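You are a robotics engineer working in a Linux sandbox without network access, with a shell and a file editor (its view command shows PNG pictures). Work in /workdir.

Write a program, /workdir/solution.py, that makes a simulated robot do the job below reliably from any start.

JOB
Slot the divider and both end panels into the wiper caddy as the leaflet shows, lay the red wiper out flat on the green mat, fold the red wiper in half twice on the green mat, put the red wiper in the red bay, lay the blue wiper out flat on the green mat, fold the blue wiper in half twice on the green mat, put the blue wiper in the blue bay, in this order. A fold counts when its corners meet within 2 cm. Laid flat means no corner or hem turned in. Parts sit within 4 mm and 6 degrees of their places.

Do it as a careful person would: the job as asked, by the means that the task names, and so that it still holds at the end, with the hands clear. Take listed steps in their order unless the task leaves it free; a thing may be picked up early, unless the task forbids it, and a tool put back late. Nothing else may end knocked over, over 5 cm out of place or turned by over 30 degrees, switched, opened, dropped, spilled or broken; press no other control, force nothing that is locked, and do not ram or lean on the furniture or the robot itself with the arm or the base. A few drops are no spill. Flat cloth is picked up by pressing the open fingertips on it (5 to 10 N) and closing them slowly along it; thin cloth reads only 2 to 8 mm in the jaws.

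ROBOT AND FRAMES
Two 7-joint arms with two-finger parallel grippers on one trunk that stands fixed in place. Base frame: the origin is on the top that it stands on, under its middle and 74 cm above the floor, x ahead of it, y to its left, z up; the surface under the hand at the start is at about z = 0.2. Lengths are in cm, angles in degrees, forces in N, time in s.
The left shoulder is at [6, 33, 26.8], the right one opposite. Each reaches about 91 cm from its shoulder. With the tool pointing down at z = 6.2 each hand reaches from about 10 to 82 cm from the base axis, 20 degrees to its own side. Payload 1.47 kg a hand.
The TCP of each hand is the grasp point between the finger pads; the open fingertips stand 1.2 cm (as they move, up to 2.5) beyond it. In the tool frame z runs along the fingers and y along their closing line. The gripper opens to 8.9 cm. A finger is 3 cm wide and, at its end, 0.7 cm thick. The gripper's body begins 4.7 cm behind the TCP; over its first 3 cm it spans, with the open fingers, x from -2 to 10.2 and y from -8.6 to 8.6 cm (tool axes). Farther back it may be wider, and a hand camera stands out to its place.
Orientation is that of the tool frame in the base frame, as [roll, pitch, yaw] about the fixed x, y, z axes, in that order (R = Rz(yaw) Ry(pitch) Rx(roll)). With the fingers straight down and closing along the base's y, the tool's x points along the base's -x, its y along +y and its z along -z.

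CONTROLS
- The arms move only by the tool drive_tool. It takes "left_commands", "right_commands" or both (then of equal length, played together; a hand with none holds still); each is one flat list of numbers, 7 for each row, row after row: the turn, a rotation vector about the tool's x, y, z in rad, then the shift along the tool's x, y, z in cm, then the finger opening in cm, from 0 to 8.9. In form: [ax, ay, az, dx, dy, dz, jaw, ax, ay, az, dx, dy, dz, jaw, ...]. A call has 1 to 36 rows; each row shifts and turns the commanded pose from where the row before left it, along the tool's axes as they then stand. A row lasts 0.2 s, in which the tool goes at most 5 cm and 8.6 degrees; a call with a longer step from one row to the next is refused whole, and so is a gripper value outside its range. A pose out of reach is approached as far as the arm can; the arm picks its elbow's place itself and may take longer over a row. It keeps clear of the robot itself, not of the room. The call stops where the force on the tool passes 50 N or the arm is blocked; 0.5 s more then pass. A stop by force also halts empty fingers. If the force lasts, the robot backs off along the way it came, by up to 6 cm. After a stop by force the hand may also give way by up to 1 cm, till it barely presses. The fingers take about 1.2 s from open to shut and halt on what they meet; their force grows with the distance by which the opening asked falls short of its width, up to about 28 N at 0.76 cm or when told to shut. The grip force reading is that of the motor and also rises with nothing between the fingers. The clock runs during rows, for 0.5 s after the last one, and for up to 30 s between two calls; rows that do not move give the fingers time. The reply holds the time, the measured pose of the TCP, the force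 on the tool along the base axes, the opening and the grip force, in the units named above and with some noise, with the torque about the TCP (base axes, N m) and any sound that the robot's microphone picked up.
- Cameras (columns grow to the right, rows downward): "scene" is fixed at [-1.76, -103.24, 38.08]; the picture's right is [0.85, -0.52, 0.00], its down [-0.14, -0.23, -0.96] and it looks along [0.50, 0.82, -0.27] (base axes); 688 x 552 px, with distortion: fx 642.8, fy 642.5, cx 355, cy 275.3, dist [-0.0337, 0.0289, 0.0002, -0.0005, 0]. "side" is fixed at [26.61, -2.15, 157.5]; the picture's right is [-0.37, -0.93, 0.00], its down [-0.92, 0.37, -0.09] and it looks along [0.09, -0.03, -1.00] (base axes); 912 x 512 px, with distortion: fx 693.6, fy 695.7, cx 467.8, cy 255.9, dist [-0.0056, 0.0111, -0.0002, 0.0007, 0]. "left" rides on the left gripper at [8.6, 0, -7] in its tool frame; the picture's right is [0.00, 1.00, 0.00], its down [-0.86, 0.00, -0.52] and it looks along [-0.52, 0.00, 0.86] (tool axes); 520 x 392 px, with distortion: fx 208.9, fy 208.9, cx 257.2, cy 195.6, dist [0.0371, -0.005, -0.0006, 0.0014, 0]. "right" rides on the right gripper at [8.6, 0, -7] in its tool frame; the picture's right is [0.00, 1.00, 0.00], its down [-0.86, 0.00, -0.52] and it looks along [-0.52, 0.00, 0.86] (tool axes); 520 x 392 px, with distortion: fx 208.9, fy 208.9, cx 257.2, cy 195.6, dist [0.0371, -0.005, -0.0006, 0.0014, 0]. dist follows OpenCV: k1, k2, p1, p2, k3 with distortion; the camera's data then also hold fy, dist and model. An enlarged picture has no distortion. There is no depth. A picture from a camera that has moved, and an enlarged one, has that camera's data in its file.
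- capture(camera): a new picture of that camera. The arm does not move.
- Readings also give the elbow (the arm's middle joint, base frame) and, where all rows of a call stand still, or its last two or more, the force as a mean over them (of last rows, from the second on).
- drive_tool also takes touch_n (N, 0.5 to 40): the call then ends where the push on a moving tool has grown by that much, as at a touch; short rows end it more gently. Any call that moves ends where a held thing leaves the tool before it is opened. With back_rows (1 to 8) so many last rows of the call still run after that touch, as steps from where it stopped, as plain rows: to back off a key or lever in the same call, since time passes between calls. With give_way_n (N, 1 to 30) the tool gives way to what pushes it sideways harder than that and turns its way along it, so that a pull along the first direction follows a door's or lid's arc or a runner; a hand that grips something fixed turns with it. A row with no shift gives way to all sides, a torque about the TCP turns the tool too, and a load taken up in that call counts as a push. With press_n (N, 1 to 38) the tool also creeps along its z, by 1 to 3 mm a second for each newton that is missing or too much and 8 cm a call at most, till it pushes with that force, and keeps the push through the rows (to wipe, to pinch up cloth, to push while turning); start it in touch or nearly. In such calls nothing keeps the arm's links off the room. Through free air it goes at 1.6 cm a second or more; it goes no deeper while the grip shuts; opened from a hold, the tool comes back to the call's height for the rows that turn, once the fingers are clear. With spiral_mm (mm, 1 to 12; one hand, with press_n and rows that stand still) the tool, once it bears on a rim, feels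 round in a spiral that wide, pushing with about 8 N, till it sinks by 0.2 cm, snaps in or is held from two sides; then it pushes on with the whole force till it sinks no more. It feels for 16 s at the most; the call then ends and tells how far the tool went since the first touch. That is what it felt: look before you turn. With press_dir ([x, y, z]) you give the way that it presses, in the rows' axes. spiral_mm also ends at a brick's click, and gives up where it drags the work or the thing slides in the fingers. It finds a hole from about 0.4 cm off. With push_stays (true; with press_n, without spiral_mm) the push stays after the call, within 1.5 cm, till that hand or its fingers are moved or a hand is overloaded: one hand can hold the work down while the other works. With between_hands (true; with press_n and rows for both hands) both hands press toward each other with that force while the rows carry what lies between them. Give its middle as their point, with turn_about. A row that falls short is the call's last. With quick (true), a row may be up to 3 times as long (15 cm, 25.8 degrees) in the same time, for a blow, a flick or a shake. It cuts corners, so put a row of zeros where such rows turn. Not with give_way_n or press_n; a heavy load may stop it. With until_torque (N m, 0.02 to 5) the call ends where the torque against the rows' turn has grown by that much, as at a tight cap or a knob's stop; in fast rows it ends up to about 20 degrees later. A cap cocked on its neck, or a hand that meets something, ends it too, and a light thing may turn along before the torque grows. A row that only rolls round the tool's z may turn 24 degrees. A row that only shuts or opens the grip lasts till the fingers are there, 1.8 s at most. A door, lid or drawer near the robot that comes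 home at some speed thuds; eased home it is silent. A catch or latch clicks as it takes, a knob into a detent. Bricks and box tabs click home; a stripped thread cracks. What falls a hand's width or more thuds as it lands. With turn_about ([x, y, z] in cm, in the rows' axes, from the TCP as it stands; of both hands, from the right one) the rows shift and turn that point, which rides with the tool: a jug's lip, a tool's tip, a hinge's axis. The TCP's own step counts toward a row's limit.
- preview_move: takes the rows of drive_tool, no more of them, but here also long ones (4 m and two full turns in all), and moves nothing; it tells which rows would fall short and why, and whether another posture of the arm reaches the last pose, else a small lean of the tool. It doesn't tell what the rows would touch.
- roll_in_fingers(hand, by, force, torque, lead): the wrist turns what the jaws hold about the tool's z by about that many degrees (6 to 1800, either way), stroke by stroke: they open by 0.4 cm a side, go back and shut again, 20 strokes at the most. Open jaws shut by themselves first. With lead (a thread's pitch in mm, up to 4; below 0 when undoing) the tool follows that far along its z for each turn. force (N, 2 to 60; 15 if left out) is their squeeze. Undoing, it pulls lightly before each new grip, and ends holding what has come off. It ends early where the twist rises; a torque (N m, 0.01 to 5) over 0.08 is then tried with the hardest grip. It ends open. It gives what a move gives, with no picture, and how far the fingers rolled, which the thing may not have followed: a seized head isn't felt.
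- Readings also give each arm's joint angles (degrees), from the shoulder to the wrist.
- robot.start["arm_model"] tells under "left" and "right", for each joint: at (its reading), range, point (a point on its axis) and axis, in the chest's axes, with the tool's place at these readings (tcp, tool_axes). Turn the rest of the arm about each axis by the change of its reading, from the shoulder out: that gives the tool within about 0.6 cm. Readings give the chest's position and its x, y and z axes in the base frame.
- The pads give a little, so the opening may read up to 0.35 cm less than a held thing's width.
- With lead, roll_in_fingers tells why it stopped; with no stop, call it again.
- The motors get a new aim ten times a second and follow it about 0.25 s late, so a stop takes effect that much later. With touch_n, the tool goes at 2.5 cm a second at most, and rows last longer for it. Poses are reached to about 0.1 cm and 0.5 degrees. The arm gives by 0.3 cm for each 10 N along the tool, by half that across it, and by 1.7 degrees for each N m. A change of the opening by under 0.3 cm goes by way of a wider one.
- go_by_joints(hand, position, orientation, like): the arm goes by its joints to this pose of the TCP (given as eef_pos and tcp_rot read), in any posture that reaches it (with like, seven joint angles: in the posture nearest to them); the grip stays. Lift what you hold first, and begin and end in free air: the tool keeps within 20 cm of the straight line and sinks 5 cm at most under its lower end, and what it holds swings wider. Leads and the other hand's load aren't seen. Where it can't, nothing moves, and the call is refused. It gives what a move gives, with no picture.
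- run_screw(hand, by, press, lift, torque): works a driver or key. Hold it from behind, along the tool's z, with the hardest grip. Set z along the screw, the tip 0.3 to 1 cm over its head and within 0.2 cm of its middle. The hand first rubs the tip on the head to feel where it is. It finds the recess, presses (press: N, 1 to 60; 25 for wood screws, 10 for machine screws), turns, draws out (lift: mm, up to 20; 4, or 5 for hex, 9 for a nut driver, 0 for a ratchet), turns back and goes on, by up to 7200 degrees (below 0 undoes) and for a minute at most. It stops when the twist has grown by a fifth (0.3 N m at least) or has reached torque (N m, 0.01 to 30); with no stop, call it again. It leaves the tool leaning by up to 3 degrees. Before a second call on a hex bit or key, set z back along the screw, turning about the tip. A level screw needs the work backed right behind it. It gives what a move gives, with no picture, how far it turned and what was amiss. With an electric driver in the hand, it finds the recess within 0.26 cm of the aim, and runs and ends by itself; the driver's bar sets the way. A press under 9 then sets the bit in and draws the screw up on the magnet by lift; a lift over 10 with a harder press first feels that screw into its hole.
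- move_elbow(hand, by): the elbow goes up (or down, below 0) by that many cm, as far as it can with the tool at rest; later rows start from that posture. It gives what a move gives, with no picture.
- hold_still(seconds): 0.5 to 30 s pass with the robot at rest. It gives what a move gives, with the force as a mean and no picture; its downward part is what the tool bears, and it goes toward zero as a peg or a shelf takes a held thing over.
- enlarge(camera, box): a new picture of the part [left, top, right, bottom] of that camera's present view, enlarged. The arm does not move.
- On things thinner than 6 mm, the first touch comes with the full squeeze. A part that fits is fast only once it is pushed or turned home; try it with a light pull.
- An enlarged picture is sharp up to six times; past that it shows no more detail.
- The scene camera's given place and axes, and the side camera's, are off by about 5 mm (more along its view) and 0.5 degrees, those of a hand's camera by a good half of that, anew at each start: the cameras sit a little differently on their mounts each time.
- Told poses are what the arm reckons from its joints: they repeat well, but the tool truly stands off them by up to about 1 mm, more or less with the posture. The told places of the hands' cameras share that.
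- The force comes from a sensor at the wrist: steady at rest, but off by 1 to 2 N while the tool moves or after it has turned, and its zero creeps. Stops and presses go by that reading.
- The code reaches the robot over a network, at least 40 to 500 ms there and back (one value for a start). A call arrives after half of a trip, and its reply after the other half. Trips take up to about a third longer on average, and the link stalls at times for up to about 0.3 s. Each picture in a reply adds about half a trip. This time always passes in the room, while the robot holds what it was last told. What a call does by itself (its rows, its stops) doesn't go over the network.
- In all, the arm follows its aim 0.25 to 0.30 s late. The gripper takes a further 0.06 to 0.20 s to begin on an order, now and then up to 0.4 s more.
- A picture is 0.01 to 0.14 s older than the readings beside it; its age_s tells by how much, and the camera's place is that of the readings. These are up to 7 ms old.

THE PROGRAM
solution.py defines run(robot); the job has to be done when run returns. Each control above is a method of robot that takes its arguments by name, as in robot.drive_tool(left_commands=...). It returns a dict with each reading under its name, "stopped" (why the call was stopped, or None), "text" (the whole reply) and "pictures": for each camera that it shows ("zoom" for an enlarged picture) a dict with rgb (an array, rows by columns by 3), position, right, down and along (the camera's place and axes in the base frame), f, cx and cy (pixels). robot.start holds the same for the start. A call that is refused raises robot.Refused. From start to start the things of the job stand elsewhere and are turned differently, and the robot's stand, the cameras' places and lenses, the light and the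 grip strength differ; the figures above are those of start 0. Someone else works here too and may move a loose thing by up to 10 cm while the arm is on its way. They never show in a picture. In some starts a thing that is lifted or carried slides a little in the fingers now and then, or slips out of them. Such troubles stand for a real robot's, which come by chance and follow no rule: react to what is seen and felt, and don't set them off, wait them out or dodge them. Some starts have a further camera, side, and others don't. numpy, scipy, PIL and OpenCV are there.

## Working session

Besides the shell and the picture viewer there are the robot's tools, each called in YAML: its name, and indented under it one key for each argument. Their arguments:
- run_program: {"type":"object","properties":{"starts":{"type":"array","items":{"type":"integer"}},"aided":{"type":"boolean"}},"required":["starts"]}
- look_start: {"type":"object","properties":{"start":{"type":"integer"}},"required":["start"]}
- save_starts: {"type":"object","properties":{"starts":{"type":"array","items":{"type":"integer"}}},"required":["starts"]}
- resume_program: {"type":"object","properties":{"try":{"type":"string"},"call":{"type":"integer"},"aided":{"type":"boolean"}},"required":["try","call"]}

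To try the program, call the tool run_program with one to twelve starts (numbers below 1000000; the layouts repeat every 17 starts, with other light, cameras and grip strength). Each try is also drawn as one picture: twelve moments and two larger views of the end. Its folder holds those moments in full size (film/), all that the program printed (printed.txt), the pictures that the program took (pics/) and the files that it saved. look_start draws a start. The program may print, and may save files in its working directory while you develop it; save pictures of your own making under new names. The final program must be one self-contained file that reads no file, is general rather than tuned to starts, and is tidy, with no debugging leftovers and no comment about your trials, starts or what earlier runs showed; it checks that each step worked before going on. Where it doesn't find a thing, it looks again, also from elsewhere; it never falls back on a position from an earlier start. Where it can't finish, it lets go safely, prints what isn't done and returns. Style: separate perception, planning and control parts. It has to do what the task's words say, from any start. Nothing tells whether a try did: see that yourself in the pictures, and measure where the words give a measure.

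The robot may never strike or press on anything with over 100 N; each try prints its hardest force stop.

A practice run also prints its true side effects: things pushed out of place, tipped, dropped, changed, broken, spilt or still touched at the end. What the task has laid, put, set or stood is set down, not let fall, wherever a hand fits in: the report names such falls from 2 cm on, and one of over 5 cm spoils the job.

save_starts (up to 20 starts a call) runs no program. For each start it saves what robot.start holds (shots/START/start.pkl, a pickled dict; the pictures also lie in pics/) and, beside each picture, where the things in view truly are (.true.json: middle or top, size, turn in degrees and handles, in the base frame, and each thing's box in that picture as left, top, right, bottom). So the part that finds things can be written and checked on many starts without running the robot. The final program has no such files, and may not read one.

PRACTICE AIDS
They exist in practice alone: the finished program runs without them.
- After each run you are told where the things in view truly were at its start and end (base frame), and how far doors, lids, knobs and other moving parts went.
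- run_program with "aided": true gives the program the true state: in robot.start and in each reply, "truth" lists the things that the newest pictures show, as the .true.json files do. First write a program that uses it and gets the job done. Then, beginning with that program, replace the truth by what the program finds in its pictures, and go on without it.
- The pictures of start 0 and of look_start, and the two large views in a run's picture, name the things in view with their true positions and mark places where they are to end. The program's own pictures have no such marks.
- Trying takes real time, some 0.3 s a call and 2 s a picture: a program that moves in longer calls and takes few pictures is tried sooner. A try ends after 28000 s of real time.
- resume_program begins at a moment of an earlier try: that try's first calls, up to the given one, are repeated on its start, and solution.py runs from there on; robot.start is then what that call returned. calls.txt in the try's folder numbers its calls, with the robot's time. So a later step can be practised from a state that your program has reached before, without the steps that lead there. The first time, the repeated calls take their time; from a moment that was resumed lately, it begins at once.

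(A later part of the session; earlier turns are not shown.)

```bash
cd /workdir && cat src/d_cloth.py && cat src/z_dev.py && cat exp/f4.py
```

```text
# ---------------------------------------------------------------- perception: wipers

STEP = 0.25


@dataclass
class Corner:
    """A tip of an outline. Its arms point away from it, forward and backward along the outline."""
    index: int
    point: np.ndarray
    forward: np.ndarray
    backward: np.ndarray
    roughness: float

    @property
    def angle(self):
        return float((heading(self.backward) - heading(self.forward)) % 360)

    @property
    def inward(self):
        return along(heading(self.forward) + self.angle / 2)

    @property
    def doubt(self):
        """Near 0 for a square, crisp tip such as a corner of the cloth itself."""
        return abs(self.angle - 88) / 25 + self.roughness / 0.25


class Outline:
    """A wiper's silhouette on the table, counter-clockwise in even steps."""

    def __init__(self, points, whole=True):
        if cv2.contourArea(np.float32(points), oriented=True) < 0:
            points = points[::-1]
        points = ndimage.gaussian_filter1d(points, 0.8, axis=0, mode="wrap")
        closed = np.concatenate([points, points[:1]])
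        way = np.concatenate([[0], np.cumsum(norm(np.diff(closed, axis=0)))])
        stations = np.arange(0, way[-1], STEP)
        self.points = np.stack([np.interp(stations, way, closed[:, k]) for k in (0, 1)], -1)
        self.whole, self.area = whole, area_of(points)
        self.middle = (points.min(0) + points.max(0)) / 2

    def stretch(self, start, end):
        return self.points[np.arange(start, end + 1) % len(self.points)]

    def between(self, a, b):
        return self.stretch(a.index, a.index + (b.index - a.index) % len(self.points))

    def corner(self, index, arm=3.0):
        n, tip = int(arm / STEP), self.points[index]
        arms = self.stretch(index + 2, index + n), self.stretch(index - n, index - 2)
        lines = [fit_line(points) for points in arms]
        lines = [(p, d * np.sign((p - tip) @ d)) for p, d in lines]
        roughness = max(np.abs((points - p) @ across(d)).max() for points, (p, d) in zip(arms, lines))
        point = crossing(*lines) if abs(lines[0][1] @ across(lines[1][1])) > 0.2 else tip
        blunt = norm(point - tip)
        return Corner(index, point if blunt < 0.5 else tip, lines[0][1], lines[1][1],
                      roughness + max(0.0, min(blunt, 1.5) - 0.25))

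    def corners(self, widest=140):
        """The convex tips."""
        turn = sum(wrap(heading(np.roll(self.points, -n, 0) - self.points)
                        - heading(self.points - np.roll(self.points, n, 0))) for n in (3, 7)) / 2
        peaks = (turn == ndimage.maximum_filter1d(turn, 13, mode="wrap")) & (turn > 30)
        return [c for c in map(self.corner, np.flatnonzero(peaks)) if c.angle < widest]

    def farthest(self, direction, near=None, within=6.0):
        """The corner that stands out most in a direction, if need be among the points near a place."""
        reach = self.points @ direction
        if near is not None:
            reach = np.where(norm(self.points - near) < within, reach, -np.inf)
            if not np.isfinite(reach.max()):
                raise Trouble("the wiper is not where it was laid")
        return self.corner(int(reach.argmax()))

    def box(self, angle):
        """The four corners of a roughly oblong outline, counter-clockwise from the near right one."""
        return [self.farthest(along(angle + turn)) for turn in (225, 315, 45, 135)]

    def turn(self):
        return float(wrap(cv2.minAreaRect(np.float32(self.points))[2], 90))


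def find_wiper(view, colour, allowed, z=0.45):
    """The largest patch of the colour whose middle is at an allowed place, or None."""
    mask = cv2.morphologyEx(np.uint8(view.tint(colour) > TINT_LEAST[colour]), cv2.MORPH_CLOSE, np.ones((3, 3)))
    found = [view.ground(blob, z) for blob in blobs(cv2.morphologyEx(mask, cv2.MORPH_OPEN, np.ones((2, 2))), 150)]
    found = [points for points in found if area_of(points) > 25 and allowed(np.median(points, 0))]
    if not found:
        return None
    points = max(found, key=area_of)
    return Outline(points, bool(view.shows(lift(points, z), margin=3).all()))


@dataclass
class Sheet:
    """An outline read as a wiper lying open."""
    corners: list
    frame: Frame
    shortfall: np.ndarray
    cover: float
    dents: np.ndarray

    @property
    def dent(self):
        """How far its sides (right, far, left, near) are from straight at the worst."""
        return float(self.dents.max())

    @property
    def size(self):
        """Its mean length along x and along y."""
        points = self.frame.into([c.point for c in self.corners])
        return np.abs(points).mean(0) * 2

    @property
    def open(self):
        """It lies spread, though a hem may be rolled or rucked."""
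        return self.cover > 0.81 and self.dent < 2.5 and norm(self.shortfall).max() < 3.2

    @property
    def flat(self):
        return (self.cover > 0.955 and self.dent < 1.0 and norm(self.shortfall).max() < 0.9
                and all(abs(c.angle - 90) < 22 and c.roughness < 0.45 for c in self.corners))


def read_sheet(outline):
    corners = outline.box(outline.turn())
    points = np.array([c.point for c in corners])
    square = np.array([[-1, -1], [1, -1], [1, 1], [-1, 1]]) * WIPER / 2
    offsets = points - points.mean(0)
    frame = Frame(points.mean(0), float(np.mean(wrap(heading(offsets) - heading(square)))))
    dents = [np.abs((outline.between(a, b) - a.point) @ across(unit(b.point - a.point))).max()
             for a, b in zip(corners, corners[1:] + corners[:1])]
    return Sheet(corners, frame, frame.out(square) - points, outline.area / WIPER ** 2, np.array(dents))


def likely_corners(outline, trail, skip):
    """The tips, those first that are most likely corners of the cloth; what trailed in a lay is one."""
    def doubt(tip):
        offset = tip.point - outline.middle
        return tip.doubt - norm(offset) / 6 - (0 if trail is None else offset @ trail)

    tips = sorted(outline.corners(), key=doubt) or [outline.farthest(np.array([1.0, 0.0]))]
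    skip %= len(tips)
    return tips[skip:] + tips[:skip]


def tip_pairs(outline, trail, furled):
    """Pairs of tips to hang the wiper from next, as (doubt, first, second, whether a hem joins them), best first.

    The tip that trailed in the last lay is a corner of the cloth. Its best partner lies far along the same hem.
    A wiper that was hung from one tip is furled, and few of its tips are corners: it is hung by its two ends.
    """
    tips, found = outline.corners(), []
    if len(tips) < 2 or (trail is None and outline.area < 0.42 * WIPER ** 2):
        return []
    trail = np.zeros(2) if trail is None else trail
    tail = max(tips, key=lambda tip: tip.point @ trail)
    for a, b in itertools.permutations(tips, 2):
        length, edge = norm(b.point - a.point), outline.between(a, b)
        sure = length > 17 and max(a.doubt, b.doubt) < 1.0
        if 13 < length < WIPER + 2 and len(edge) * STEP < 1.5 * length and (sure or not furled):
            bulge = ((edge - a.point) @ -across(unit(b.point - a.point))).max()
            behind = sorted((tail.point - tip.point) @ trail for tip in (a, b))
            found.append((bulge / 1.5 + abs(WIPER - 0.5 - length) / 7 + (min(a.doubt, 3) + min(b.doubt, 3)) / 2.5
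                          + max(0.0, behind[0] - 1.5) / 2 + behind[1] / 20, a, b, True))
    head = max(tips, key=lambda tip: norm(tip.point - tail.point))
    if trail.any() and norm(head.point - tail.point) > (21 if furled else 25):
        found.append((4.5, tail, head, False))
    return sorted((pair for pair in found if pair[0] < (5.5 if trail.any() else 2.5)), key=lambda pair: pair[0])


# ---- development harness
import builtins, pickle, time, traceback
np.set_printoptions(precision=2, suppress=True, linewidth=200)
_log = open('log.txt', 'w'); DATA = []; STATE = {}; CALLS = []
def log(*a): builtins.print('%6.1f' % STATE['job'].rig.reply['t'] if 'job' in STATE else '', *a, file=_log, flush=True)
def r1(v): return np.round(np.asarray(v, float), 1).tolist()
def r2(v): return np.round(np.asarray(v, float), 2).tolist()
def true(name):
    T = STATE.get('truth') or []
    return [t for t in (T['things'] if isinstance(T, dict) else T) if t['name'] == name]
def tc(colour):
    t = true(colour + ' wiper')
    return np.array(t[0]['own_corners']) if t else None
def tcs(colour):
    t = true(colour + ' wiper')
    if not t: return 'unseen'
    C = np.array(t[0]['own_corners']); D = norm(C[:, None] - C)
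    return f"TRUE {r1(C)} open {t[0]['lies_open']} top {t[0]['top_z']} sides {r1([D[i, (i + 1) % 4] for i in range(4)])} max {D.max():.1f}"
class Spy:
    def __init__(s, robot): s.r = robot; s.start = robot.start; s.Refused = robot.Refused; s.n = 0
    def __getattr__(s, k):
        def f(**kw):
            r = getattr(s.r, k)(**kw)
            if k in ('capture', 'enlarge'):
                STATE['truth'] = r.get('truth'); p = next(iter(r['pictures'].values())); s.n += 1
                rig = STATE['job'].rig
                DATA.append(dict(n=s.n, hand=kw['camera'], tag=STATE.get('tag'), t=rig.reply['t'], at={h: rig.at[h].copy() for h in HANDS}, err=rig.errors.get(kw['camera']), truth=r.get('truth'),
                                 pic={**p, 'rgb': cv2.imencode('.jpg', p['rgb'][..., ::-1], [1, 95, cv2.IMWRITE_JPEG_SAMPLING_FACTOR, cv2.IMWRITE_JPEG_SAMPLING_FACTOR_444])[1]}))
            elif k == 'preview_move':
                if 'fall short' in r['text']: log('      preview:', r['text'][:120].replace('\n', ' '))
            else:
                if k == 'drive_tool': CALLS.append((STATE.get('tag'), {a: b for a, b in kw.items() if 'commands' not in a}, {a: b for a, b in r.items() if a not in ('pictures', 'truth', 'text')}))
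                x = [l for l in r['text'].split('\n') if not l.startswith(('t:', 'left_', 'right_', 'chest', 'left joints', 'right joints', 'truth', 'head pan', 'stops so far')) and 'changed by as much' not in l]
                if x: log('      !', ' | '.join(x)[:220])
            return r
        return f
def traced(cls, name, after=None):
    f = getattr(cls, name)
    def g(self, *a, **k):
        old = STATE.get('tag'); STATE['tag'] = name if cls is Job else old
        if cls is Job and not after: log('>', name, *[x for x in a if isinstance(x, (str, int, float))])
        try: r = f(self, *a, **k)
        except Trouble as e: log('  TROUBLE in', name, e); raise
        finally: STATE['tag'] = old
        if after: log(' ', name, after(self, a, r))
        return r
    setattr(cls, name, g)
def _see(self, a, o):
    s = read_sheet(o); C = tc(a[0]); d = lambda c: r1(norm(C[:, :2] - c.point).min()) if C is not None else '?'
    DATA[-1]['outline'] = o.points; DATA[-1]['colour'] = a[0]; DATA[-1]['trail'] = self.table.trail
    return (f"#{DATA[-1]['n']} {DATA[-1]['hand'][0]} cover {s.cover:.3f} dent {r1(s.dents)} size {r1(s.size)} short {r1(norm(s.shortfall).max())} open {s.open} flat {s.flat} mat {self.table.on_mat(o)} whole {o.whole}\n         {tcs(a[0])}")
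def _ins(self, a, p):
    T = true('caddy ' + p.kind)
    if not T: return f'{p.score:.2f}'
    k = min(T, key=lambda t: norm(np.array(t['centre'][:2]) - p.frame.origin))
    return f"#{DATA[-1]['n']} {a[0]} {p.score:.2f} err {r2(Frame(np.array(k['centre'][:2]), k['yaw']).into(p.frame.origin))} {wrap(p.frame.angle - k['yaw'], 180):.1f} yaw {a[2]:.0f}"
traced(Job, 'survey', lambda s, a, r: f"{r2(s.table.caddy.origin)} {s.table.caddy.angle:.2f} {({h: r2(e) for h, e in s.rig.errors.items()})}")
traced(Job, 'look_over_mat', lambda s, a, r: f"{r1(s.table.mat.frame.origin)} {s.table.mat.frame.angle:.1f} room {s.table.spot()[1]:.1f} spot {r1(s.table.spot()[0].origin)} {[(p.kind, r2(p.score), r1(p.frame.origin)) for p in s.loose]}")
traced(Job, 'see_wiper', _see); traced(Job, 'inspect', _ins)
traced(Job, 'plan_transfer', lambda s, a, r: r and f"{r[0]} {r[1]} pick {r1(r[2][:4])} place {r1(r[3][-1][:4])}")
_mp = measure_panel
def measure_panel(view, panel):
    r = STATE['mp'] = _mp(view, panel); return r
def _seated(s, a, r):
    g = seated(s.table, *a); m = STATE['mp']; T = true('caddy ' + a[0]); C = true('wiper caddy')
    k = min(T, key=lambda t: norm(np.array(t['centre'][:2]) - g.frame.origin)) if T else None
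    return f"#{DATA[-1]['n']} {r} score {m.score:.2f} off {r2(m.frame.origin - g.frame.origin)} {m.frame.angle - g.frame.angle:.1f} caddy {r2(s.table.caddy.origin)} {s.table.caddy.angle:.1f} TRUE {C and (C[0]['centre'], C[0]['yaw'])} {k and (k['centre'], k['yaw'], k['tilt'])}"
traced(Job, 'is_seated', _seated)
traced(Rig, 'slot_panel', lambda s, a, r: f"{r} {r2(s.at[a[0]][2] - a[1][-1][2] - 1)}")
traced(Job, 'landed_end', lambda s, a, r: f"#{DATA[-1]['n']} {r1(r.origin)} {r.angle:.1f} {tcs(a[0])}")
def _dist(c):
    C = tc(STATE['colour']); return r1(norm(C[:, :2] - c.point).min()) if C is not None else '?'
traced(Job, 'plan_spread', lambda s, a, r: f"{r1(a[0].point)} {r1(a[1].point)} off {_dist(a[0])} {_dist(a[1])} ang {a[0].angle:.0f} {a[1].angle:.0f} " + (f"hem {a[2]} turn {r[0].frame.angle:.0f} lean {r[1][0][2]} land {r[1][0][0]:.1f} end {r[1][-1][0]:.1f} w {[p.width for p in r[0].pinches.values()]} yaws {r1(list(r[0].yaws.values()))}" if r else 'NONE'))
for _n in ('insert', 'clear_round', 'draw_out', 'spread', 'slide_sheet', 'flatten', 'fold_once', 'fold_again', 'stow', 'let_go'): traced(Job, _n)
traced(Rig, 'empty_handed', lambda s, a, r: ' '.join(f"{h[0]} {'MISS' if h in r else 'ok'} {s.opening(h):.2f};" for h in a[0]))
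traced(Rig, 'tauten', lambda s, a, r: f"{r:.1f} gap {norm(s.at['left'][:2] - s.at['right'][:2]):.1f}")
_wk = Job.workable
def _workable(s, grips, paths):
    r = _wk(s, grips, paths)
    if not r and STATE.get('verbose', 1): log('      unworkable', r1(min(clearance({h: ([grips[h]] + paths[h])[k] for h in HANDS}) for k in range(1 + len(paths['left'])))), [(h[0], k, 'L' * int(not s.table.roomy(p, caddy=False)) + 'R' * int(not s.table.roomy(p)) + 'T' * int(twist(h, p) >= 174), r1(p[:4])) for h in HANDS for k, p in enumerate([grips[h], *paths[h]]) if not s.table.roomy(p) or twist(h, p) >= 174][:2])
    return r
Job.workable = _workable
def peek(label, at=None, half=14):
    job = STATE['job']; rig = job.rig; v = View(rig.robot.start['pictures']['scene']); old = STATE.get('tag'); STATE['tag'] = label
    at = np.mean([rig.at[h][:3] for h in HANDS], 0) - [0, 0, 3] if at is None else np.array(at, float)
    u, w = v.project(at); r = half * v.focal[0] / norm(at - v.eye); u = np.clip(u, r, 687 - r); w = np.clip(w, .8 * r, 551 - .8 * r)
    rig.robot.enlarge(camera='scene', box=[int(u - r), int(w - .8 * r), int(u + r), int(w + .8 * r)]); STATE['tag'] = old
    log('   peek', label, f"#{DATA[-1]['n']}", tcs(STATE['colour']))
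def handpeek(label, h):
    old = STATE.get('tag'); STATE['tag'] = label; STATE['job'].rig.view(h, [150, 140, 370, 306]); STATE['tag'] = old
    log('   peek', label, f"#{DATA[-1]['n']}", tcs(STATE['colour']))
STARTS = {1257.18: 0, 1232.08: 1, 1211.96: 2, 1226.53: 3, 1345.01: 4, 1314.85: 5, 1108.65: 6, 1046.91: 7, 1377.31: 8, 929.67: 9, 1156.95: 10, 1314.57: 11, 1606.28: 12, 1325.99: 13, 1399.92: 14, 1312.35: 15, 1419.73: 16, 1679.01: 17, 1322.64: 18, 1720.66: 19, 1134.21: 20, 1384.76: 21, 1345.09: 22, 1609.22: 23, 1734.38: 24, 1341.41: 25, 1318.41: 26, 1402.23: 27, 1306.52: 28, 1126.08: 29, 1153.59: 30, 1371.22: 31, 1175.08: 32, 1373.84: 33}
def start_number(job):
    P = job.rig.robot.start['pictures']; return STARTS.get(round(P['scene']['f'] + P['scene']['position'][0] * 7 + P['left']['f'] * 3, 2), 0)
T0 = time.time()
def run(robot):
    job = STATE['job'] = Job(Spy(robot)); t0 = time.time()
    try: experiment(job)
    except Exception: log(traceback.format_exc())
    log('end; real', round(time.time() - t0))
    pickle.dump(DATA, open('data.pkl', 'wb')); pickle.dump(CALLS, open('calls.pkl', 'wb'))
class Probed(Exception): pass
def gaps(colour):
    C = tc(colour)
    if C is None: return '?'
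    D = norm(C[:, None] - C); return f"GAPS {r1(sorted(D[np.triu_indices(4, 1)]))}"
def staged(rig, hold, near, steps):
    def poses(n, f, down):
        out = {}
        for h in HANDS:
            a, b, roll = n if h == near else f
            out[h] = hold.pose(h, hold.frame, (a + b) / 2, TIP_ON_CLOTH, -roll, b - a)
            if down: out[h][2] = rig.at[h][2]
        return out
    rig.touch_down(poses(*steps[0][:2], False), steps[0][3])
    for n, f, rows, force in steps[1:]:
        if n[0] == n[1]: handpeek('before_shut', near)
        rig.move(poses(n, f, True), rows=rows, press_n=force)
    if rig.empty_handed(HANDS): raise Trouble('missed')
_take = Job.take_end
def take_end(self, hold):
    rig = self.rig
    log('   hold', hold.frame.angle.__round__(), {h: (r1(p.place), p.splay, p.layered, round(hold.yaws[h])) for h, p in hold.pinches.items()}, 'clear', r1(clearance(hold.grips())))
    if STATE['fold'] == 1: return _take(self, hold)
    near = max(HANDS, key=lambda h: hold.pinches[h].layered); d = END_PINCH[1]; F = (.8, 4.8, 0); S = (4.8, 4.8, 0); v = STATE['v']
    steps = {'V1': [((-.7, 4.8, -4), F, 0, 5), ((.9, 6.4, -4), F, 5, 5), ((.9, 6.4, 1.5), F, 4, 7), ((3.0, 5.6, 1.5), (2.8, 4.8, 0), 9, 7), ((4.8, 4.8, 2), S, 10, 7)],
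             'V2': [((.6, 4.8, 0), F, 0, 7), ((2.8, 4.8, 0), (2.8, 4.8, 0), 9, 7), ((4.8, 4.8, 0), S, 9, 7)],
             'V3': [((-.6, 4.8, 3.2), F, 0, 7), ((2.4, 4.8, 5), (2.8, 4.8, 0), 12, 7), ((4.8, 4.8, 6), S, 10, 7)],
             'V5': [((-.8, 3.8, 4.5), F, 0, 9), ((1.6, 4.2, 6), (2.8, 4.8, 0), 12, 9), ((4.4, 4.4, 6), S, 10, 7)]}[v]
    staged(rig, hold, near, [((n[0] - d, n[1] - d, n[2]), (f[0] - d, f[1] - d, f[2]), r, F) for n, f, r, F in steps])
    rig.shift(HANDS, z=8.0, speed=2.0); rig.shift(HANDS, rows=2)
    old, STATE['tag'] = STATE['tag'], 'lifted'; rig.view(near, [130, 120, 390, 316]); STATE['tag'] = old
    C = tc(STATE['colour'])
    if C is not None:
        C = C[np.argsort(norm(C[:, :2] - rig.at[near][:2]))[:2]]
        log('  LIFT', v, f"#{DATA[-1]['n']}", 'hem', r2(rig.opening(near)), 'spine', r2(rig.opening(OTHER[near])), 'corners', r1(np.c_[hold.frame.into(C[:, :2]), C[:, 2]]), 'gap', r1(norm(C[0] - C[1])))
    if STATE.get('probe'):
        rig.move(hold.paths(hold.frame, [(2.0, 3.4)]), speed=1.5)
        rig.smooth_out(hold.outward(hold.frame), 4.4)
        raise Probed()
Job.take_end = take_end
_hang = Job.hang
def hang(self, hold, *a):
    _hang(self, hold, *a)
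    if STATE.get('fold') == 2: peek('hang', np.mean([self.rig.at[h][:3] for h in HANDS], 0) - [0, 0, 13], 20)
Job.hang = hang
_mv = Rig.move
def _move(s, paths, *a, **k):
    r = _mv(s, paths, *a, **k)
    if STATE.get('tag') == 'stow' and k.get('speed') in (2.0, 1.2):
        h = next(iter(paths)); handpeek('stow_h', h); log('     ', gaps(STATE['colour']))
        if k.get('speed') == 2.0 and 'turn' not in k: peek('stow_s', s.at[h][:3] - [0, 0, 8], 11)
    return r
Rig.move = _move
def closeup(job, colour, o, label):
    STATE['tag'] = label; v = job.rig.look(job.table, o.middle, 26 if label != 'fold1' else 30, job.table.mat.frame.angle + np.arange(0, 360, 90)); STATE['tag'] = None
    log('RESULT', label, STATE['v'], f"#{DATA[-1]['n']}", gaps(colour), 'box', r1(sorted(cv2.minAreaRect(np.float32(o.points))[1])), 'area', round(o.area), tcs(colour))
def late(limit): return time.time() - T0 > limit
def one(job, colour, v, probes):
    global STRIP, STRIP_INSET, END_SPLAYS
    STATE['fold'] = 0; STATE['v'] = v; STRIP = 1.2 if v == 'V2' else 0.0
    sheet = job.flatten(colour, 16)
    STATE['fold'] = 1; first = job.fold_once(colour, sheet); o = job.see_wiper(colour); closeup(job, colour, o, 'fold1')
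    STATE['fold'] = 2
    for k, w in enumerate([*probes, v]):
        STATE['v'], STATE['probe'] = w, k < len(probes)
        STRIP_INSET, END_SPLAYS = (1.7, ((18.0, 6.0), (18.0, 12.0), (14.0, 15.0))) if w == 'V2' else (2.1, ((12.0, 12.0), (16.0, 9.0), (8.0, 17.0), (15.0, 15.0), (4.0, 21.0)))
        try: end = job.fold_again(colour, o, along(first.angle))
        except Probed: pass
        o = job.see_wiper(colour)
        if STATE['probe']: log('RESULT probe', w, f"#{DATA[-1]['n']}", gaps(colour), tcs(colour))
    closeup(job, colour, o, 'fold2')
    job.stow(colour, o, along(end.angle))
    STATE['tag'] = 'bay'; job.rig.look(job.table, job.table.caddy.out([BAY_AT[colour], 0]), 28); log('RESULT bay', BAY_WAY[0], f"#{DATA[-1]['n']}", gaps(colour), tcs(colour))
def experiment(job):
    global BAY_WAY
    n = [0, 1, 2, 3, 4, 5, 6, 7, 9, 12, 14, 16].index(start_number(job))
    job.retry(job.survey); job.assemble(); job.look_over_mat()
    for k, colour in enumerate(('red', 'blue')):
        if late(1250): return
        STATE['colour'] = colour
        v = ['V1', 'V2', 'V3'][(n + k) % 3]
        probes = {'V1': ['V3', 'V5'], 'V2': ['V5', 'V1'], 'V3': ['V1', 'V5']}[v] if (n + k) % 2 else []
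        if (n // 3 + k) % 2: BAY_WAY = ((-7.0, 23.0), (-7.0, 16.0), (-5.0, 13.0), (2.0, 8.0), (4.6, 6.0), (4.0, 4.9))
        else: BAY_WAY = ((-13.0, 23.0), (-12.0, 16.0), (-4.0, 12.0), (2.0, 9.0), (4.6, 6.5), (4.0, 4.9))
        log('VARIANT', colour, v, probes, BAY_WAY[0])
        for attempt in range(2):
            try: one(job, colour, v, probes); break
            except Trouble as e:
                log('  GIVEN UP', e); job.let_go()
                if late(1500): return
_see2 = Job.see_wiper
def see_wiper(self, colour):
    if late(2350) and STATE.get('fold') == 0: raise TimeoutError
    return _see2(self, colour)
Job.see_wiper = see_wiper
```

```bash
cd /workdir && cat src/b_view.py && cat tools/mock.py && cat tools/dv.py && cat tools/seq.sh tools/cl.sh tools/mk.sh
```

```text
# ---------------------------------------------------------------- perception: pictures

class View:
    """One picture with its camera, corrected by the camera's mounting error."""

    def __init__(self, picture, hand=None, error=None):
        self.picture, self.hand = picture, hand
        self.rgb = np.asarray(picture["rgb"], np.float32)
        self.focal = np.array([picture["f"], picture.get("fy", picture["f"])], float)
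        self.centre = np.array([picture["cx"], picture["cy"]], float)
        self.lens = np.array(picture.get("dist", [0.0] * 5), float)
        self.correct(np.zeros(6) if error is None else error)

    def correct(self, error):
        told = np.array([self.picture[k] for k in ("right", "down", "along")], float)
        told = Rotation.from_matrix(told).as_matrix()
        self.axes = Rotation.from_rotvec(error[3:], degrees=True).as_matrix() @ told
        self.eye = np.array(self.picture["position"], float) + error[:3] @ told

    def project(self, points):
        c = (points - self.eye) @ self.axes.T
        depth = np.maximum(c[..., 2], 1e-3)
        x, y = np.clip(c[..., 0] / depth, -1.8, 1.8), np.clip(c[..., 1] / depth, -1.8, 1.8)
        k1, k2, p1, p2, k3 = self.lens
        r = x * x + y * y
        gain = 1 + r * (k1 + r * (k2 + r * k3))
        bent = np.stack([x * gain + 2 * p1 * x * y + p2 * (r + 2 * x * x),
                         y * gain + p1 * (r + 2 * y * y) + 2 * p2 * x * y], -1)
        return bent * self.focal + self.centre

    def rays(self, pixels):
        """Pixels as directions in the camera's own axes, at depth 1."""
        matrix = np.array([[self.focal[0], 0, self.centre[0]], [0, self.focal[1], self.centre[1]], [0, 0, 1]])
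        flat = cv2.undistortPoints(np.asarray(pixels, float).reshape(-1, 1, 2), matrix, self.lens)
        return lift(flat.reshape(-1, 2), 1.0)

    def hit(self, rays, z):
        d = rays @ self.axes
        return self.eye[:2] + d[:, :2] * ((z - self.eye[2]) / np.minimum(d[:, 2], -0.05))[:, None]

    def ground(self, pixels, z):
        return self.hit(self.rays(pixels), z)

    def sample(self, image, pixels):
        flat = np.float32(pixels).reshape(-1, 2)
        padded = np.concatenate([flat, np.zeros((-len(flat) % 512, 2), np.float32)]).reshape(-1, 512, 2)
        values = cv2.remap(image, padded, None, cv2.INTER_LINEAR, borderMode=cv2.BORDER_REPLICATE)
        values = values.reshape(-1, *image.shape[2:])[:len(flat)]
        return values.reshape(*pixels.shape[:-1], *image.shape[2:])

    def shows(self, points, margin=2):
        """Which points are in the picture and not behind the open fingers."""
        uv = self.project(points)
        rows, columns = self.rgb.shape[:2]
        c = (points - self.eye) @ self.axes.T
        x, y = np.abs(c[..., 0]) / np.maximum(c[..., 2], 1e-3), c[..., 1] / np.maximum(c[..., 2], 1e-3)
        free = (y < 0.12) | ((y < 0.7) & (x < 0.36)) | ((y < 0.5) & (x > 0.6 + y))
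        return ((uv.min(-1) >= margin) & (uv[..., 0] < columns - margin) & (uv[..., 1] < rows - margin)
                & (free | (self.hand is None)))

    def box_round(self, outline, margin=14):
        """The part of the picture that holds an outline, shaped like the whole."""
        pixels, size = self.project(lift(outline.points, 0.5)), np.array(self.rgb.shape[1::-1], float)
        half = size * min(0.5, ((np.ptp(pixels, axis=0) / 2 + margin) / size).max())
        middle = np.clip((pixels.min(0) + pixels.max(0)) / 2, half, size - half)
        return [int(v) for v in (*(middle - half), *(middle + half))]

    def tint(self, colour):
        """How much each pixel leans to a colour, whatever its brightness."""
        smooth = cv2.GaussianBlur(self.rgb, (0, 0), 0.8)
        r, g, b = np.moveaxis(smooth, -1, 0)
        lead = {"red": r - np.maximum(g, b), "blue": b - np.maximum(r, g) / 2 - r / 2,
                "green": g - np.maximum(r, b) / 2 - r / 2}[colour]
        return lead / (r + g + b + 30)


def is_usable(picture):
    grey = np.asarray(picture["rgb"]).min(-1)
    return 10 < np.median(grey) < 215


def blobs(mask, least):
    found, _ = cv2.findContours(np.uint8(mask), cv2.RETR_EXTERNAL, cv2.CHAIN_APPROX_NONE)
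    return [c[:, 0].astype(float) for c in found if cv2.contourArea(c) >= least]


def area_of(outline):
    return abs(cv2.contourArea(np.float32(outline)))


def step_offsets(profiles, offsets):
    """Where each profile falls most steeply, and by how much."""
    fall = ndimage.gaussian_filter1d(-np.gradient(profiles, axis=1), 1.0, axis=1)
    k = np.clip(fall.argmax(1), 1, len(offsets) - 2)
    rows = np.arange(len(k))
    a, b, c = fall[rows, k - 1], fall[rows, k], fall[rows, k + 1]
    shift = np.clip(0.5 * (a - c) / np.minimum(a - 2 * b + c, -1e-9), -1, 1)
    return offsets[k] + shift * (offsets[1] - offsets[0]), b


# ---------------------------------------------------------------- perception: caddy, mat, leaflet

TINT_LEAST = {"red": 0.11, "blue": 0.075, "green": 0.035}


def label_sightings(view, colour):
    """Middle, area and turn of each patch of a colour that has the shape of a bay label."""
    found = []
    for blob in blobs(view.tint(colour) > TINT_LEAST[colour], 150):
        hull = cv2.convexHull(np.float32(view.ground(blob, CADDY_FLOOR)))[:, 0]
        middle, size, turn = cv2.minAreaRect(hull)
        if 7 < min(size) and max(size) < 15.5 and area_of(hull) > 0.8 * size[0] * size[1]:
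            found.append((np.array(middle), size[0] * size[1], turn))
    return found


def find_caddy(view):
    """The caddy's frame (x from the red to the blue bay) from its two labels, or None."""
    pairs = [(abs(norm(blue - red) - SLOT_PITCH) - (a + b) / 100, red, blue)
             for (red, a, _), (blue, b, _) in itertools.product(*(label_sightings(view, c) for c in BAY_AT))
             if abs(norm(blue - red) - SLOT_PITCH) < 2.5]
    if not pairs:
        return None
    _, red, blue = min(pairs, key=lambda pair: pair[0])
    return Frame((red + blue) / 2, float(heading(blue - red)))


def follow_caddy(view, caddy, colour):
    """The caddy's frame from one label, given where it stood before."""
    expected = caddy.out([BAY_AT[colour], 0.0])
    middle, _, turn = min(label_sightings(view, colour), key=lambda seen: norm(seen[0] - expected),
                          default=(None, 0, 0))
    if middle is None or norm(middle - expected) > 14:
        raise Trouble(f"the label of the {colour} bay is not in sight")
    if norm(middle - expected) > 1.0:
        angle = caddy.angle + wrap(turn - caddy.angle, 90)
        caddy = Frame(middle - BAY_AT[colour] * along(angle), angle)
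    return caddy


def label_edges(view, caddy, reach, colours):
    """Rays to the labels' edges: (rays, axis of the caddy, where the edge lies on that axis)."""
    offsets = np.linspace(-reach, reach, 31)
    edges = []
    for colour in colours:
        tint, middle = view.tint(colour) * (view.rgb.sum(-1) + 30), np.array([BAY_AT[colour], 0.0])
        for axis, sign in itertools.product((0, 1), (-1, 1)):
            outward, lengthwise = np.eye(2)[axis] * sign, np.eye(2)[1 - axis]
            stations = np.linspace(-0.8, 0.8, 12)[:, None] * LABEL_HALF * lengthwise
            stations = stations + middle + outward * LABEL_HALF
            points = lift(caddy.out(stations[:, None] + offsets[:, None] * outward), CADDY_FLOOR)
            shift, strength = step_offsets(view.sample(tint, view.project(points)), offsets)
            found = lift(caddy.out(stations + shift[:, None] * outward), CADDY_FLOOR)
            sight = view.eye + (found - view.eye) * (view.eye[2] - CADDY_RIM) / (view.eye[2] - CADDY_FLOOR)
            clear = np.abs(caddy.into(sight[:, :2])[:, 1]) < CADDY_HALF[1] - 0.8
            good = view.shows(points).all(1) & clear & (strength > 0.4 * strength.max()) & (strength > 1)
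            if good.sum() >= 4:
                edges.append((view.rays(view.project(found[good])), axis, stations[0, axis]))
    return edges


def fit_caddy(views, caddy, colours=tuple(BAY_AT), hands=()):
    """Fit the caddy's frame, and the mounting errors of these hands' cameras, to the labels' edges."""
    x = np.concatenate([caddy.origin, [caddy.angle, 0.0], np.zeros(6 * len(hands))])

    def apply(x):
        for view in views:
            if view.hand in hands:
                k = 4 + 6 * hands.index(view.hand)
                view.correct(x[k:k + 6])
        return Frame(x[:2], x[2])

    def misfit(x, edges):
        frame, parts = apply(x), [x[4:] / 0.3, x[3:4] / 0.05, (x[:3] - before) / 3.0]
        for view, found in zip(views, edges):
            scatter = 0.002 * norm(view.eye - lift(caddy.origin, 0))
            for rays, axis, at in found:
                local = frame.into(view.hit(rays, CADDY_FLOOR))[:, axis]
                outward = np.sign(at if axis else abs(at) - SLOT_PITCH / 2) * (1 if axis else np.sign(at))
                parts.append((local - at - outward * x[3]) / scatter)
        return np.concatenate(parts)

    for reach in (1.5, 0.7, 0.5):
        frame, before = apply(x), x[:3]
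        edges = [label_edges(view, frame, reach, colours) for view in views]
        if sum(len(found) for found in edges) < (5 if hands else 3):
            raise Trouble("the caddy's labels are not in sight")
        x = optimize.least_squares(misfit, x, args=(edges,), loss="soft_l1").x
    return apply(x), {hand: x[4 + 6 * k:10 + 6 * k] for k, hand in enumerate(hands)}
import sys,os,importlib.util; sys.path.insert(0,'/workdir/tools')
from common import *
from scipy.spatial.transform import Rotation as R
os.makedirs('/tmp/mock',exist_ok=True); os.chdir('/tmp/mock')
spec=importlib.util.spec_from_file_location('sol','/workdir/solution.py'); S=importlib.util.module_from_spec(spec); sys.modules['sol']=S; spec.loader.exec_module(S)
class Mock:
    class Refused(Exception): pass
    def __init__(s,i):
        s.start=start(i); s.T=truth(i); s.t=0; s.p={h:np.array(s.start[h+'_eef_pos']) for h in S.HANDS}; s.R={h:R.from_euler('xyz',s.start[h+'_tcp_rot'],degrees=True) for h in S.HANDS}
        s.j={h:8.9 for h in S.HANDS}; s.stage={'red':0,'blue':0}; s.cad=np.array(s.get('wiper caddy')[0]['centre'][:2]); s.cloth={}; s.held=None
        for c in s.stage: m=np.array(s.get(c+' wiper')[0]['centre'][:2]); s.cloth[c]=m+np.array([[8,-9],[8,-2],[5,5],[-2,9],[-7,2],[-4,-6],[1,-9]])
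    def get(s,n): return [t for t in s.T if t['name']==n]
    def reply(s,stop=None):
        r={'t':s.t,'stopped':stop,'text':'t: ','pictures':{}}
        for h in S.HANDS: r.update({h+'_eef_pos':s.p[h].tolist(),h+'_tcp_rot':s.R[h].as_euler('xyz',degrees=True).tolist(),h+'_opening':max(s.j[h],.22),h+'_force':[0,0,0],h+'_moment':[0,0,0],h+'_grip_force':1})
        return r
    def drive_tool(s,**k):
        for h in S.HANDS:
            if h+'_commands' in k:
                rows=np.reshape(k[h+'_commands'],(-1,7)); assert 1<=len(rows)<=36; q=3 if k.get('quick') else 1
                for r in rows:
                    assert np.linalg.norm(r[3:6])<=5*q and np.degrees(np.linalg.norm(r[:3]))<=8.6*q,r
                    s.p[h]=s.p[h]+s.R[h].apply(r[3:6]); s.R[h]=s.R[h]*R.from_rotvec(r[:3])
                    if s.j[h]>0 and r[6]==0 and s.p[h][2]>4: s.held=min([t for t in s.T if t['name'].startswith('caddy ')],key=lambda t:np.linalg.norm(t['centre'][:2]-s.p[h][:2]))
                    if s.held and s.j[h]==0 and r[6]>0: (s.held.update(centre=[s.p[h][0],s.cad[1],3],yaw=90,foot_top_z=[.6,0]) if abs(s.p[h][1]-s.cad[1])<9 else s.held.update(centre=[s.p[h][0],s.p[h][1],3],yaw=float(S.heading(s.R[h].apply([1,0,0]))))); s.held=None
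                    s.j[h]=r[6]
        s.t+=.2*len(rows)+.6; return s.reply()
    def preview_move(s,**k): return {'text':'every row is in reach'}
    def pic(s,h,f,cx,cy):
        ax=s.R[h].apply([[0,1,0],[-.857,0,-.515],[-.515,0,.857]]); o=s.p[h]+s.R[h].apply([8.6,0,-7]); im=np.full((392,520,3),110,np.uint8)
        def poly(P,z,col):
            P=np.array(P,float); P=P if P.shape[1]==3 else S.lift(P,z); P=np.concatenate([np.linspace(a,b,20) for a,b in zip(P,np.roll(P,-1,0))]); c=(P-o)@ax.T; c[:,2]=np.maximum(c[:,2],1)
            cv2.fillPoly(im,[np.int32(np.clip(c[:,:2]/c[:,2:]*f+[cx,cy],-9000,9000)*16)],col,cv2.LINE_AA,4)
        Q=np.array([[-1,-1],[1,-1],[1,1],[-1,1]]); poly(s.cad+[5.8,22]+Q*[25.8,32.5],.2,(55,90,60)); poly(s.cad+Q*[19.5,9.3],.6,(125,125,125))
        poly(s.cad+[-8.9,0]+Q*[5.5,6.5],.6,(170,60,50)); poly(s.cad+[8.9,0]+Q*[5.5,6.5],.6,(55,90,150))
        L=s.get('wiper caddy leaflet')[0]; F=S.Frame(np.array(L['centre'][:2]),L['yaw']%180-90); poly(S.lift(F.out(Q*[9.6,21]),[.2,20,20,.2]),0,(200,190,170))
        for t in s.T:
            if t['name'].startswith('caddy '):
                F=S.Frame(np.array(t['centre'][:2]),t['yaw']); z=t['foot_top_z'][0]; H=t['size'][2]; poly(F.out(Q*[7.5,1.4]),z+.25,(190,190,190)); poly(S.lift(F.out(Q*[8.9,0]),[z,z,z+H,z+H]),0,(90,90,90)); poly(F.out(Q*[8.9,.15]),z+H,(230,230,230))
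        for c,col in (('red',(170,60,55)),('blue',(55,90,150))): poly(s.cloth[c],.45,col)
        return dict(rgb=im,position=o,right=ax[0],down=ax[1],along=ax[2],f=f,cx=cx,cy=cy)
    def capture(s,camera): return {'pictures':{camera:s.pic(camera,209,257,196)}}
    def enlarge(s,camera,box):
        if camera=='scene': camera='left'
        k=520/(box[2]-box[0]); return {'pictures':{'zoom':s.pic(camera,209*k,(257-box[0])*k,(196-box[1])*k)}}
M=Mock(int(sys.argv[1])); Q=np.array([[-1,-1],[1,-1],[1,1],[-1,1.]])
def hook(name,fn,before=False):
    if not hasattr(S.Job,name): return
    f=getattr(S.Job,name)
    def g(self,*a,**k):
        if before: fn(self,a,None)
        r=f(self,*a,**k)
        if not before: fn(self,a,r)
        return r
    setattr(S.Job,name,g)
def setc(c,P): M.cloth[c]=P; M.last=c
sp=lambda j:j.table.spot()[0]
hook('draw_out',lambda j,a,r:setc(a[0],j.table.mat.frame.out([[15,0],[8.5,-25],[15,-37],[21.5,-25]])))
def spr(j,a,r):
    n=M.stage[a[0]]; M.stage[a[0]]+=1
    setc(a[0],sp(j).out([[[-9,0],[9,-18],[9,18]],Q*[12.5,13.75]+[-4,0],Q*13.75+[-3,0],Q*13.75][min(n,3) if n!=1 else 1]))
hook('spread',spr)
hook('slide_sheet',lambda j,a,r:setc(a[0],M.cloth[a[0]]+[a[2],0]))
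hook('landed_end',lambda j,a,r:setc(a[0],a[2].out((Q+[1,0])*[7,a[3]/2])),True)
hook('fold_once',lambda j,a,r:setc(a[0],r.out((Q+[1,0])*[6.9,13.75])))
hook('fold_again',lambda j,a,r:setc(a[0],r.out((Q+[1,0])*[6.9,6.9])))
S.run(M); print(open('log.txt').read())
import sys,glob,os; sys.path[:0]=['/workdir/tools','/tmp']
from common import *
import m
def load(d):
    D=pickle.load(open(d+'/data.pkl','rb'))
    for e in D: e['pic']['rgb']=cv2.imdecode(e['pic']['rgb'],1)[...,::-1].copy()
    return D
def view(e): return m.View(e['pic'],e['hand'] if e['hand'] in m.HANDS else None,e['err'])
def dirs(p): return [p] if p.startswith('/') else sorted(glob.glob(f'/workdir/runs/{p}*'),key=lambda d:(os.path.basename(d)[:3],int(d.split('start')[-1])))
def draw(e,label):
    im=e['pic']['rgb'].copy(); v=view(e); T=e['truth'] or []; T=T['things'] if isinstance(T,dict) else T
    if e.get('outline') is not None and not os.environ.get('RAW'):
        for c in m.Outline(e['outline']).corners(): cv2.circle(im,tuple(int(a) for a in v.project(m.lift(c.point,.45))),7,(255,255,255),1)
    for t in T:
        if 'own_corners' in t and not os.environ.get('RAW'):
            for k,c in enumerate(t['own_corners']):
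                p=tuple(int(a) for a in v.project(np.array(c))); cv2.circle(im,p,2,(255,255,0),-1); cv2.putText(im,str(k),(p[0]+4,p[1]),0,.45,(255,255,0),1)
    cv2.putText(im,f"{label}#{e['n']}{e['hand'][0]} {e['tag']}",(3,20),0,.7,(255,255,0),2); return im
if __name__=='__main__':
    # dv.py cols width run:selector ...   selector = tags or numbers, comma separated
    ims=[]
    for a in sys.argv[3:]:
        p,sel=a.split(':'); sel=sel.split(',')
        for d in dirs(p):
            if os.path.exists(d+'/data.pkl'): ims+=[draw(e,d.split('start')[-1][-6:]) for e in load(d) if str(e['n']) in sel or e['tag'] in sel or any('-' in s and int(s.split('-')[0])<=e['n']<=int(s.split('-')[1]) for s in sel)]
    print(len(ims)); sheet(ims,int(sys.argv[1]),'/workdir/v/a.png',int(sys.argv[2]))
# seq.sh prefix starts...: one line per start of the flattening sequence
p=$1; shift
for s in "$@"; do echo "== $s"; sed -n '/VARIANT/,$p' runs/${p}_start$s/log.txt | grep -E "see_wiper|plan_spread.*hem|> slide_sheet|> draw_out|TROUBLE|> fold_|> stow|GIVEN|^ *[0-9.]+ end;" | sed -E 's/ +see_wiper #([0-9]+) . cover/ #\1/; s/ short / s/; s/ open.*//; s/ +plan_spread \[[^]]*\] \[[^]]*\]/ P/; s/ turn.*//; s/^ *[0-9.]+//; s/TROUBLE in/!/; s/, /,/g; s/ ang [0-9]+ [0-9]+//; s/ size //; s/ dent //; s/hem True/H/; s/hem False/D/; s/> slide_sheet [a-z]+ (-?[0-9]\.[0-9])[0-9]*/SL\1/; s/> draw_out [a-z]+/KITE/; s/^ *//' | awk '/^#/{ if ($2+0<0.8) print $1, substr($2,1,4); else print; next} {print}' | cut -c1-56 | tr '\n' ';'; echo; done
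# cl.sh run...: cloth part of the log, compact
for r in "$@"; do echo "== $r"; sed -n '/VARIANT/,$p' /workdir/runs/$r/log.txt | grep -vE "^\s+(File|~|\^|try|return|self|raise|r =|for |if |STATE|job|_hang|rig|grips)|unworkable|Traceback|^$|<run_path>|NONE$|> (spread|flatten|let_go)" | sed -E 's/empty_handed level/EH/; s/ whole True//; s/ sides .*//; s/see_wiper/see/; s/ yaws.*//; s/ w \[.*//' | awk '/^ +TRUE/{printf "  %s", $0; next}{printf "\n%s", substr($0,1,'${W:-210}')}' | sed -E 's/ +TRUE/ T/; s/, /,/g'; echo; done
cd /workdir; cat src/[a-h]_*.py src/z_dev.py exp/$1.py > solution.py; cat src/[a-h]_*.py > /tmp/m.py; python -c "
import ast,sys; ast.parse(open('solution.py').read()); sys.path.insert(0,'/tmp'); import m; print('ok')"; date
```

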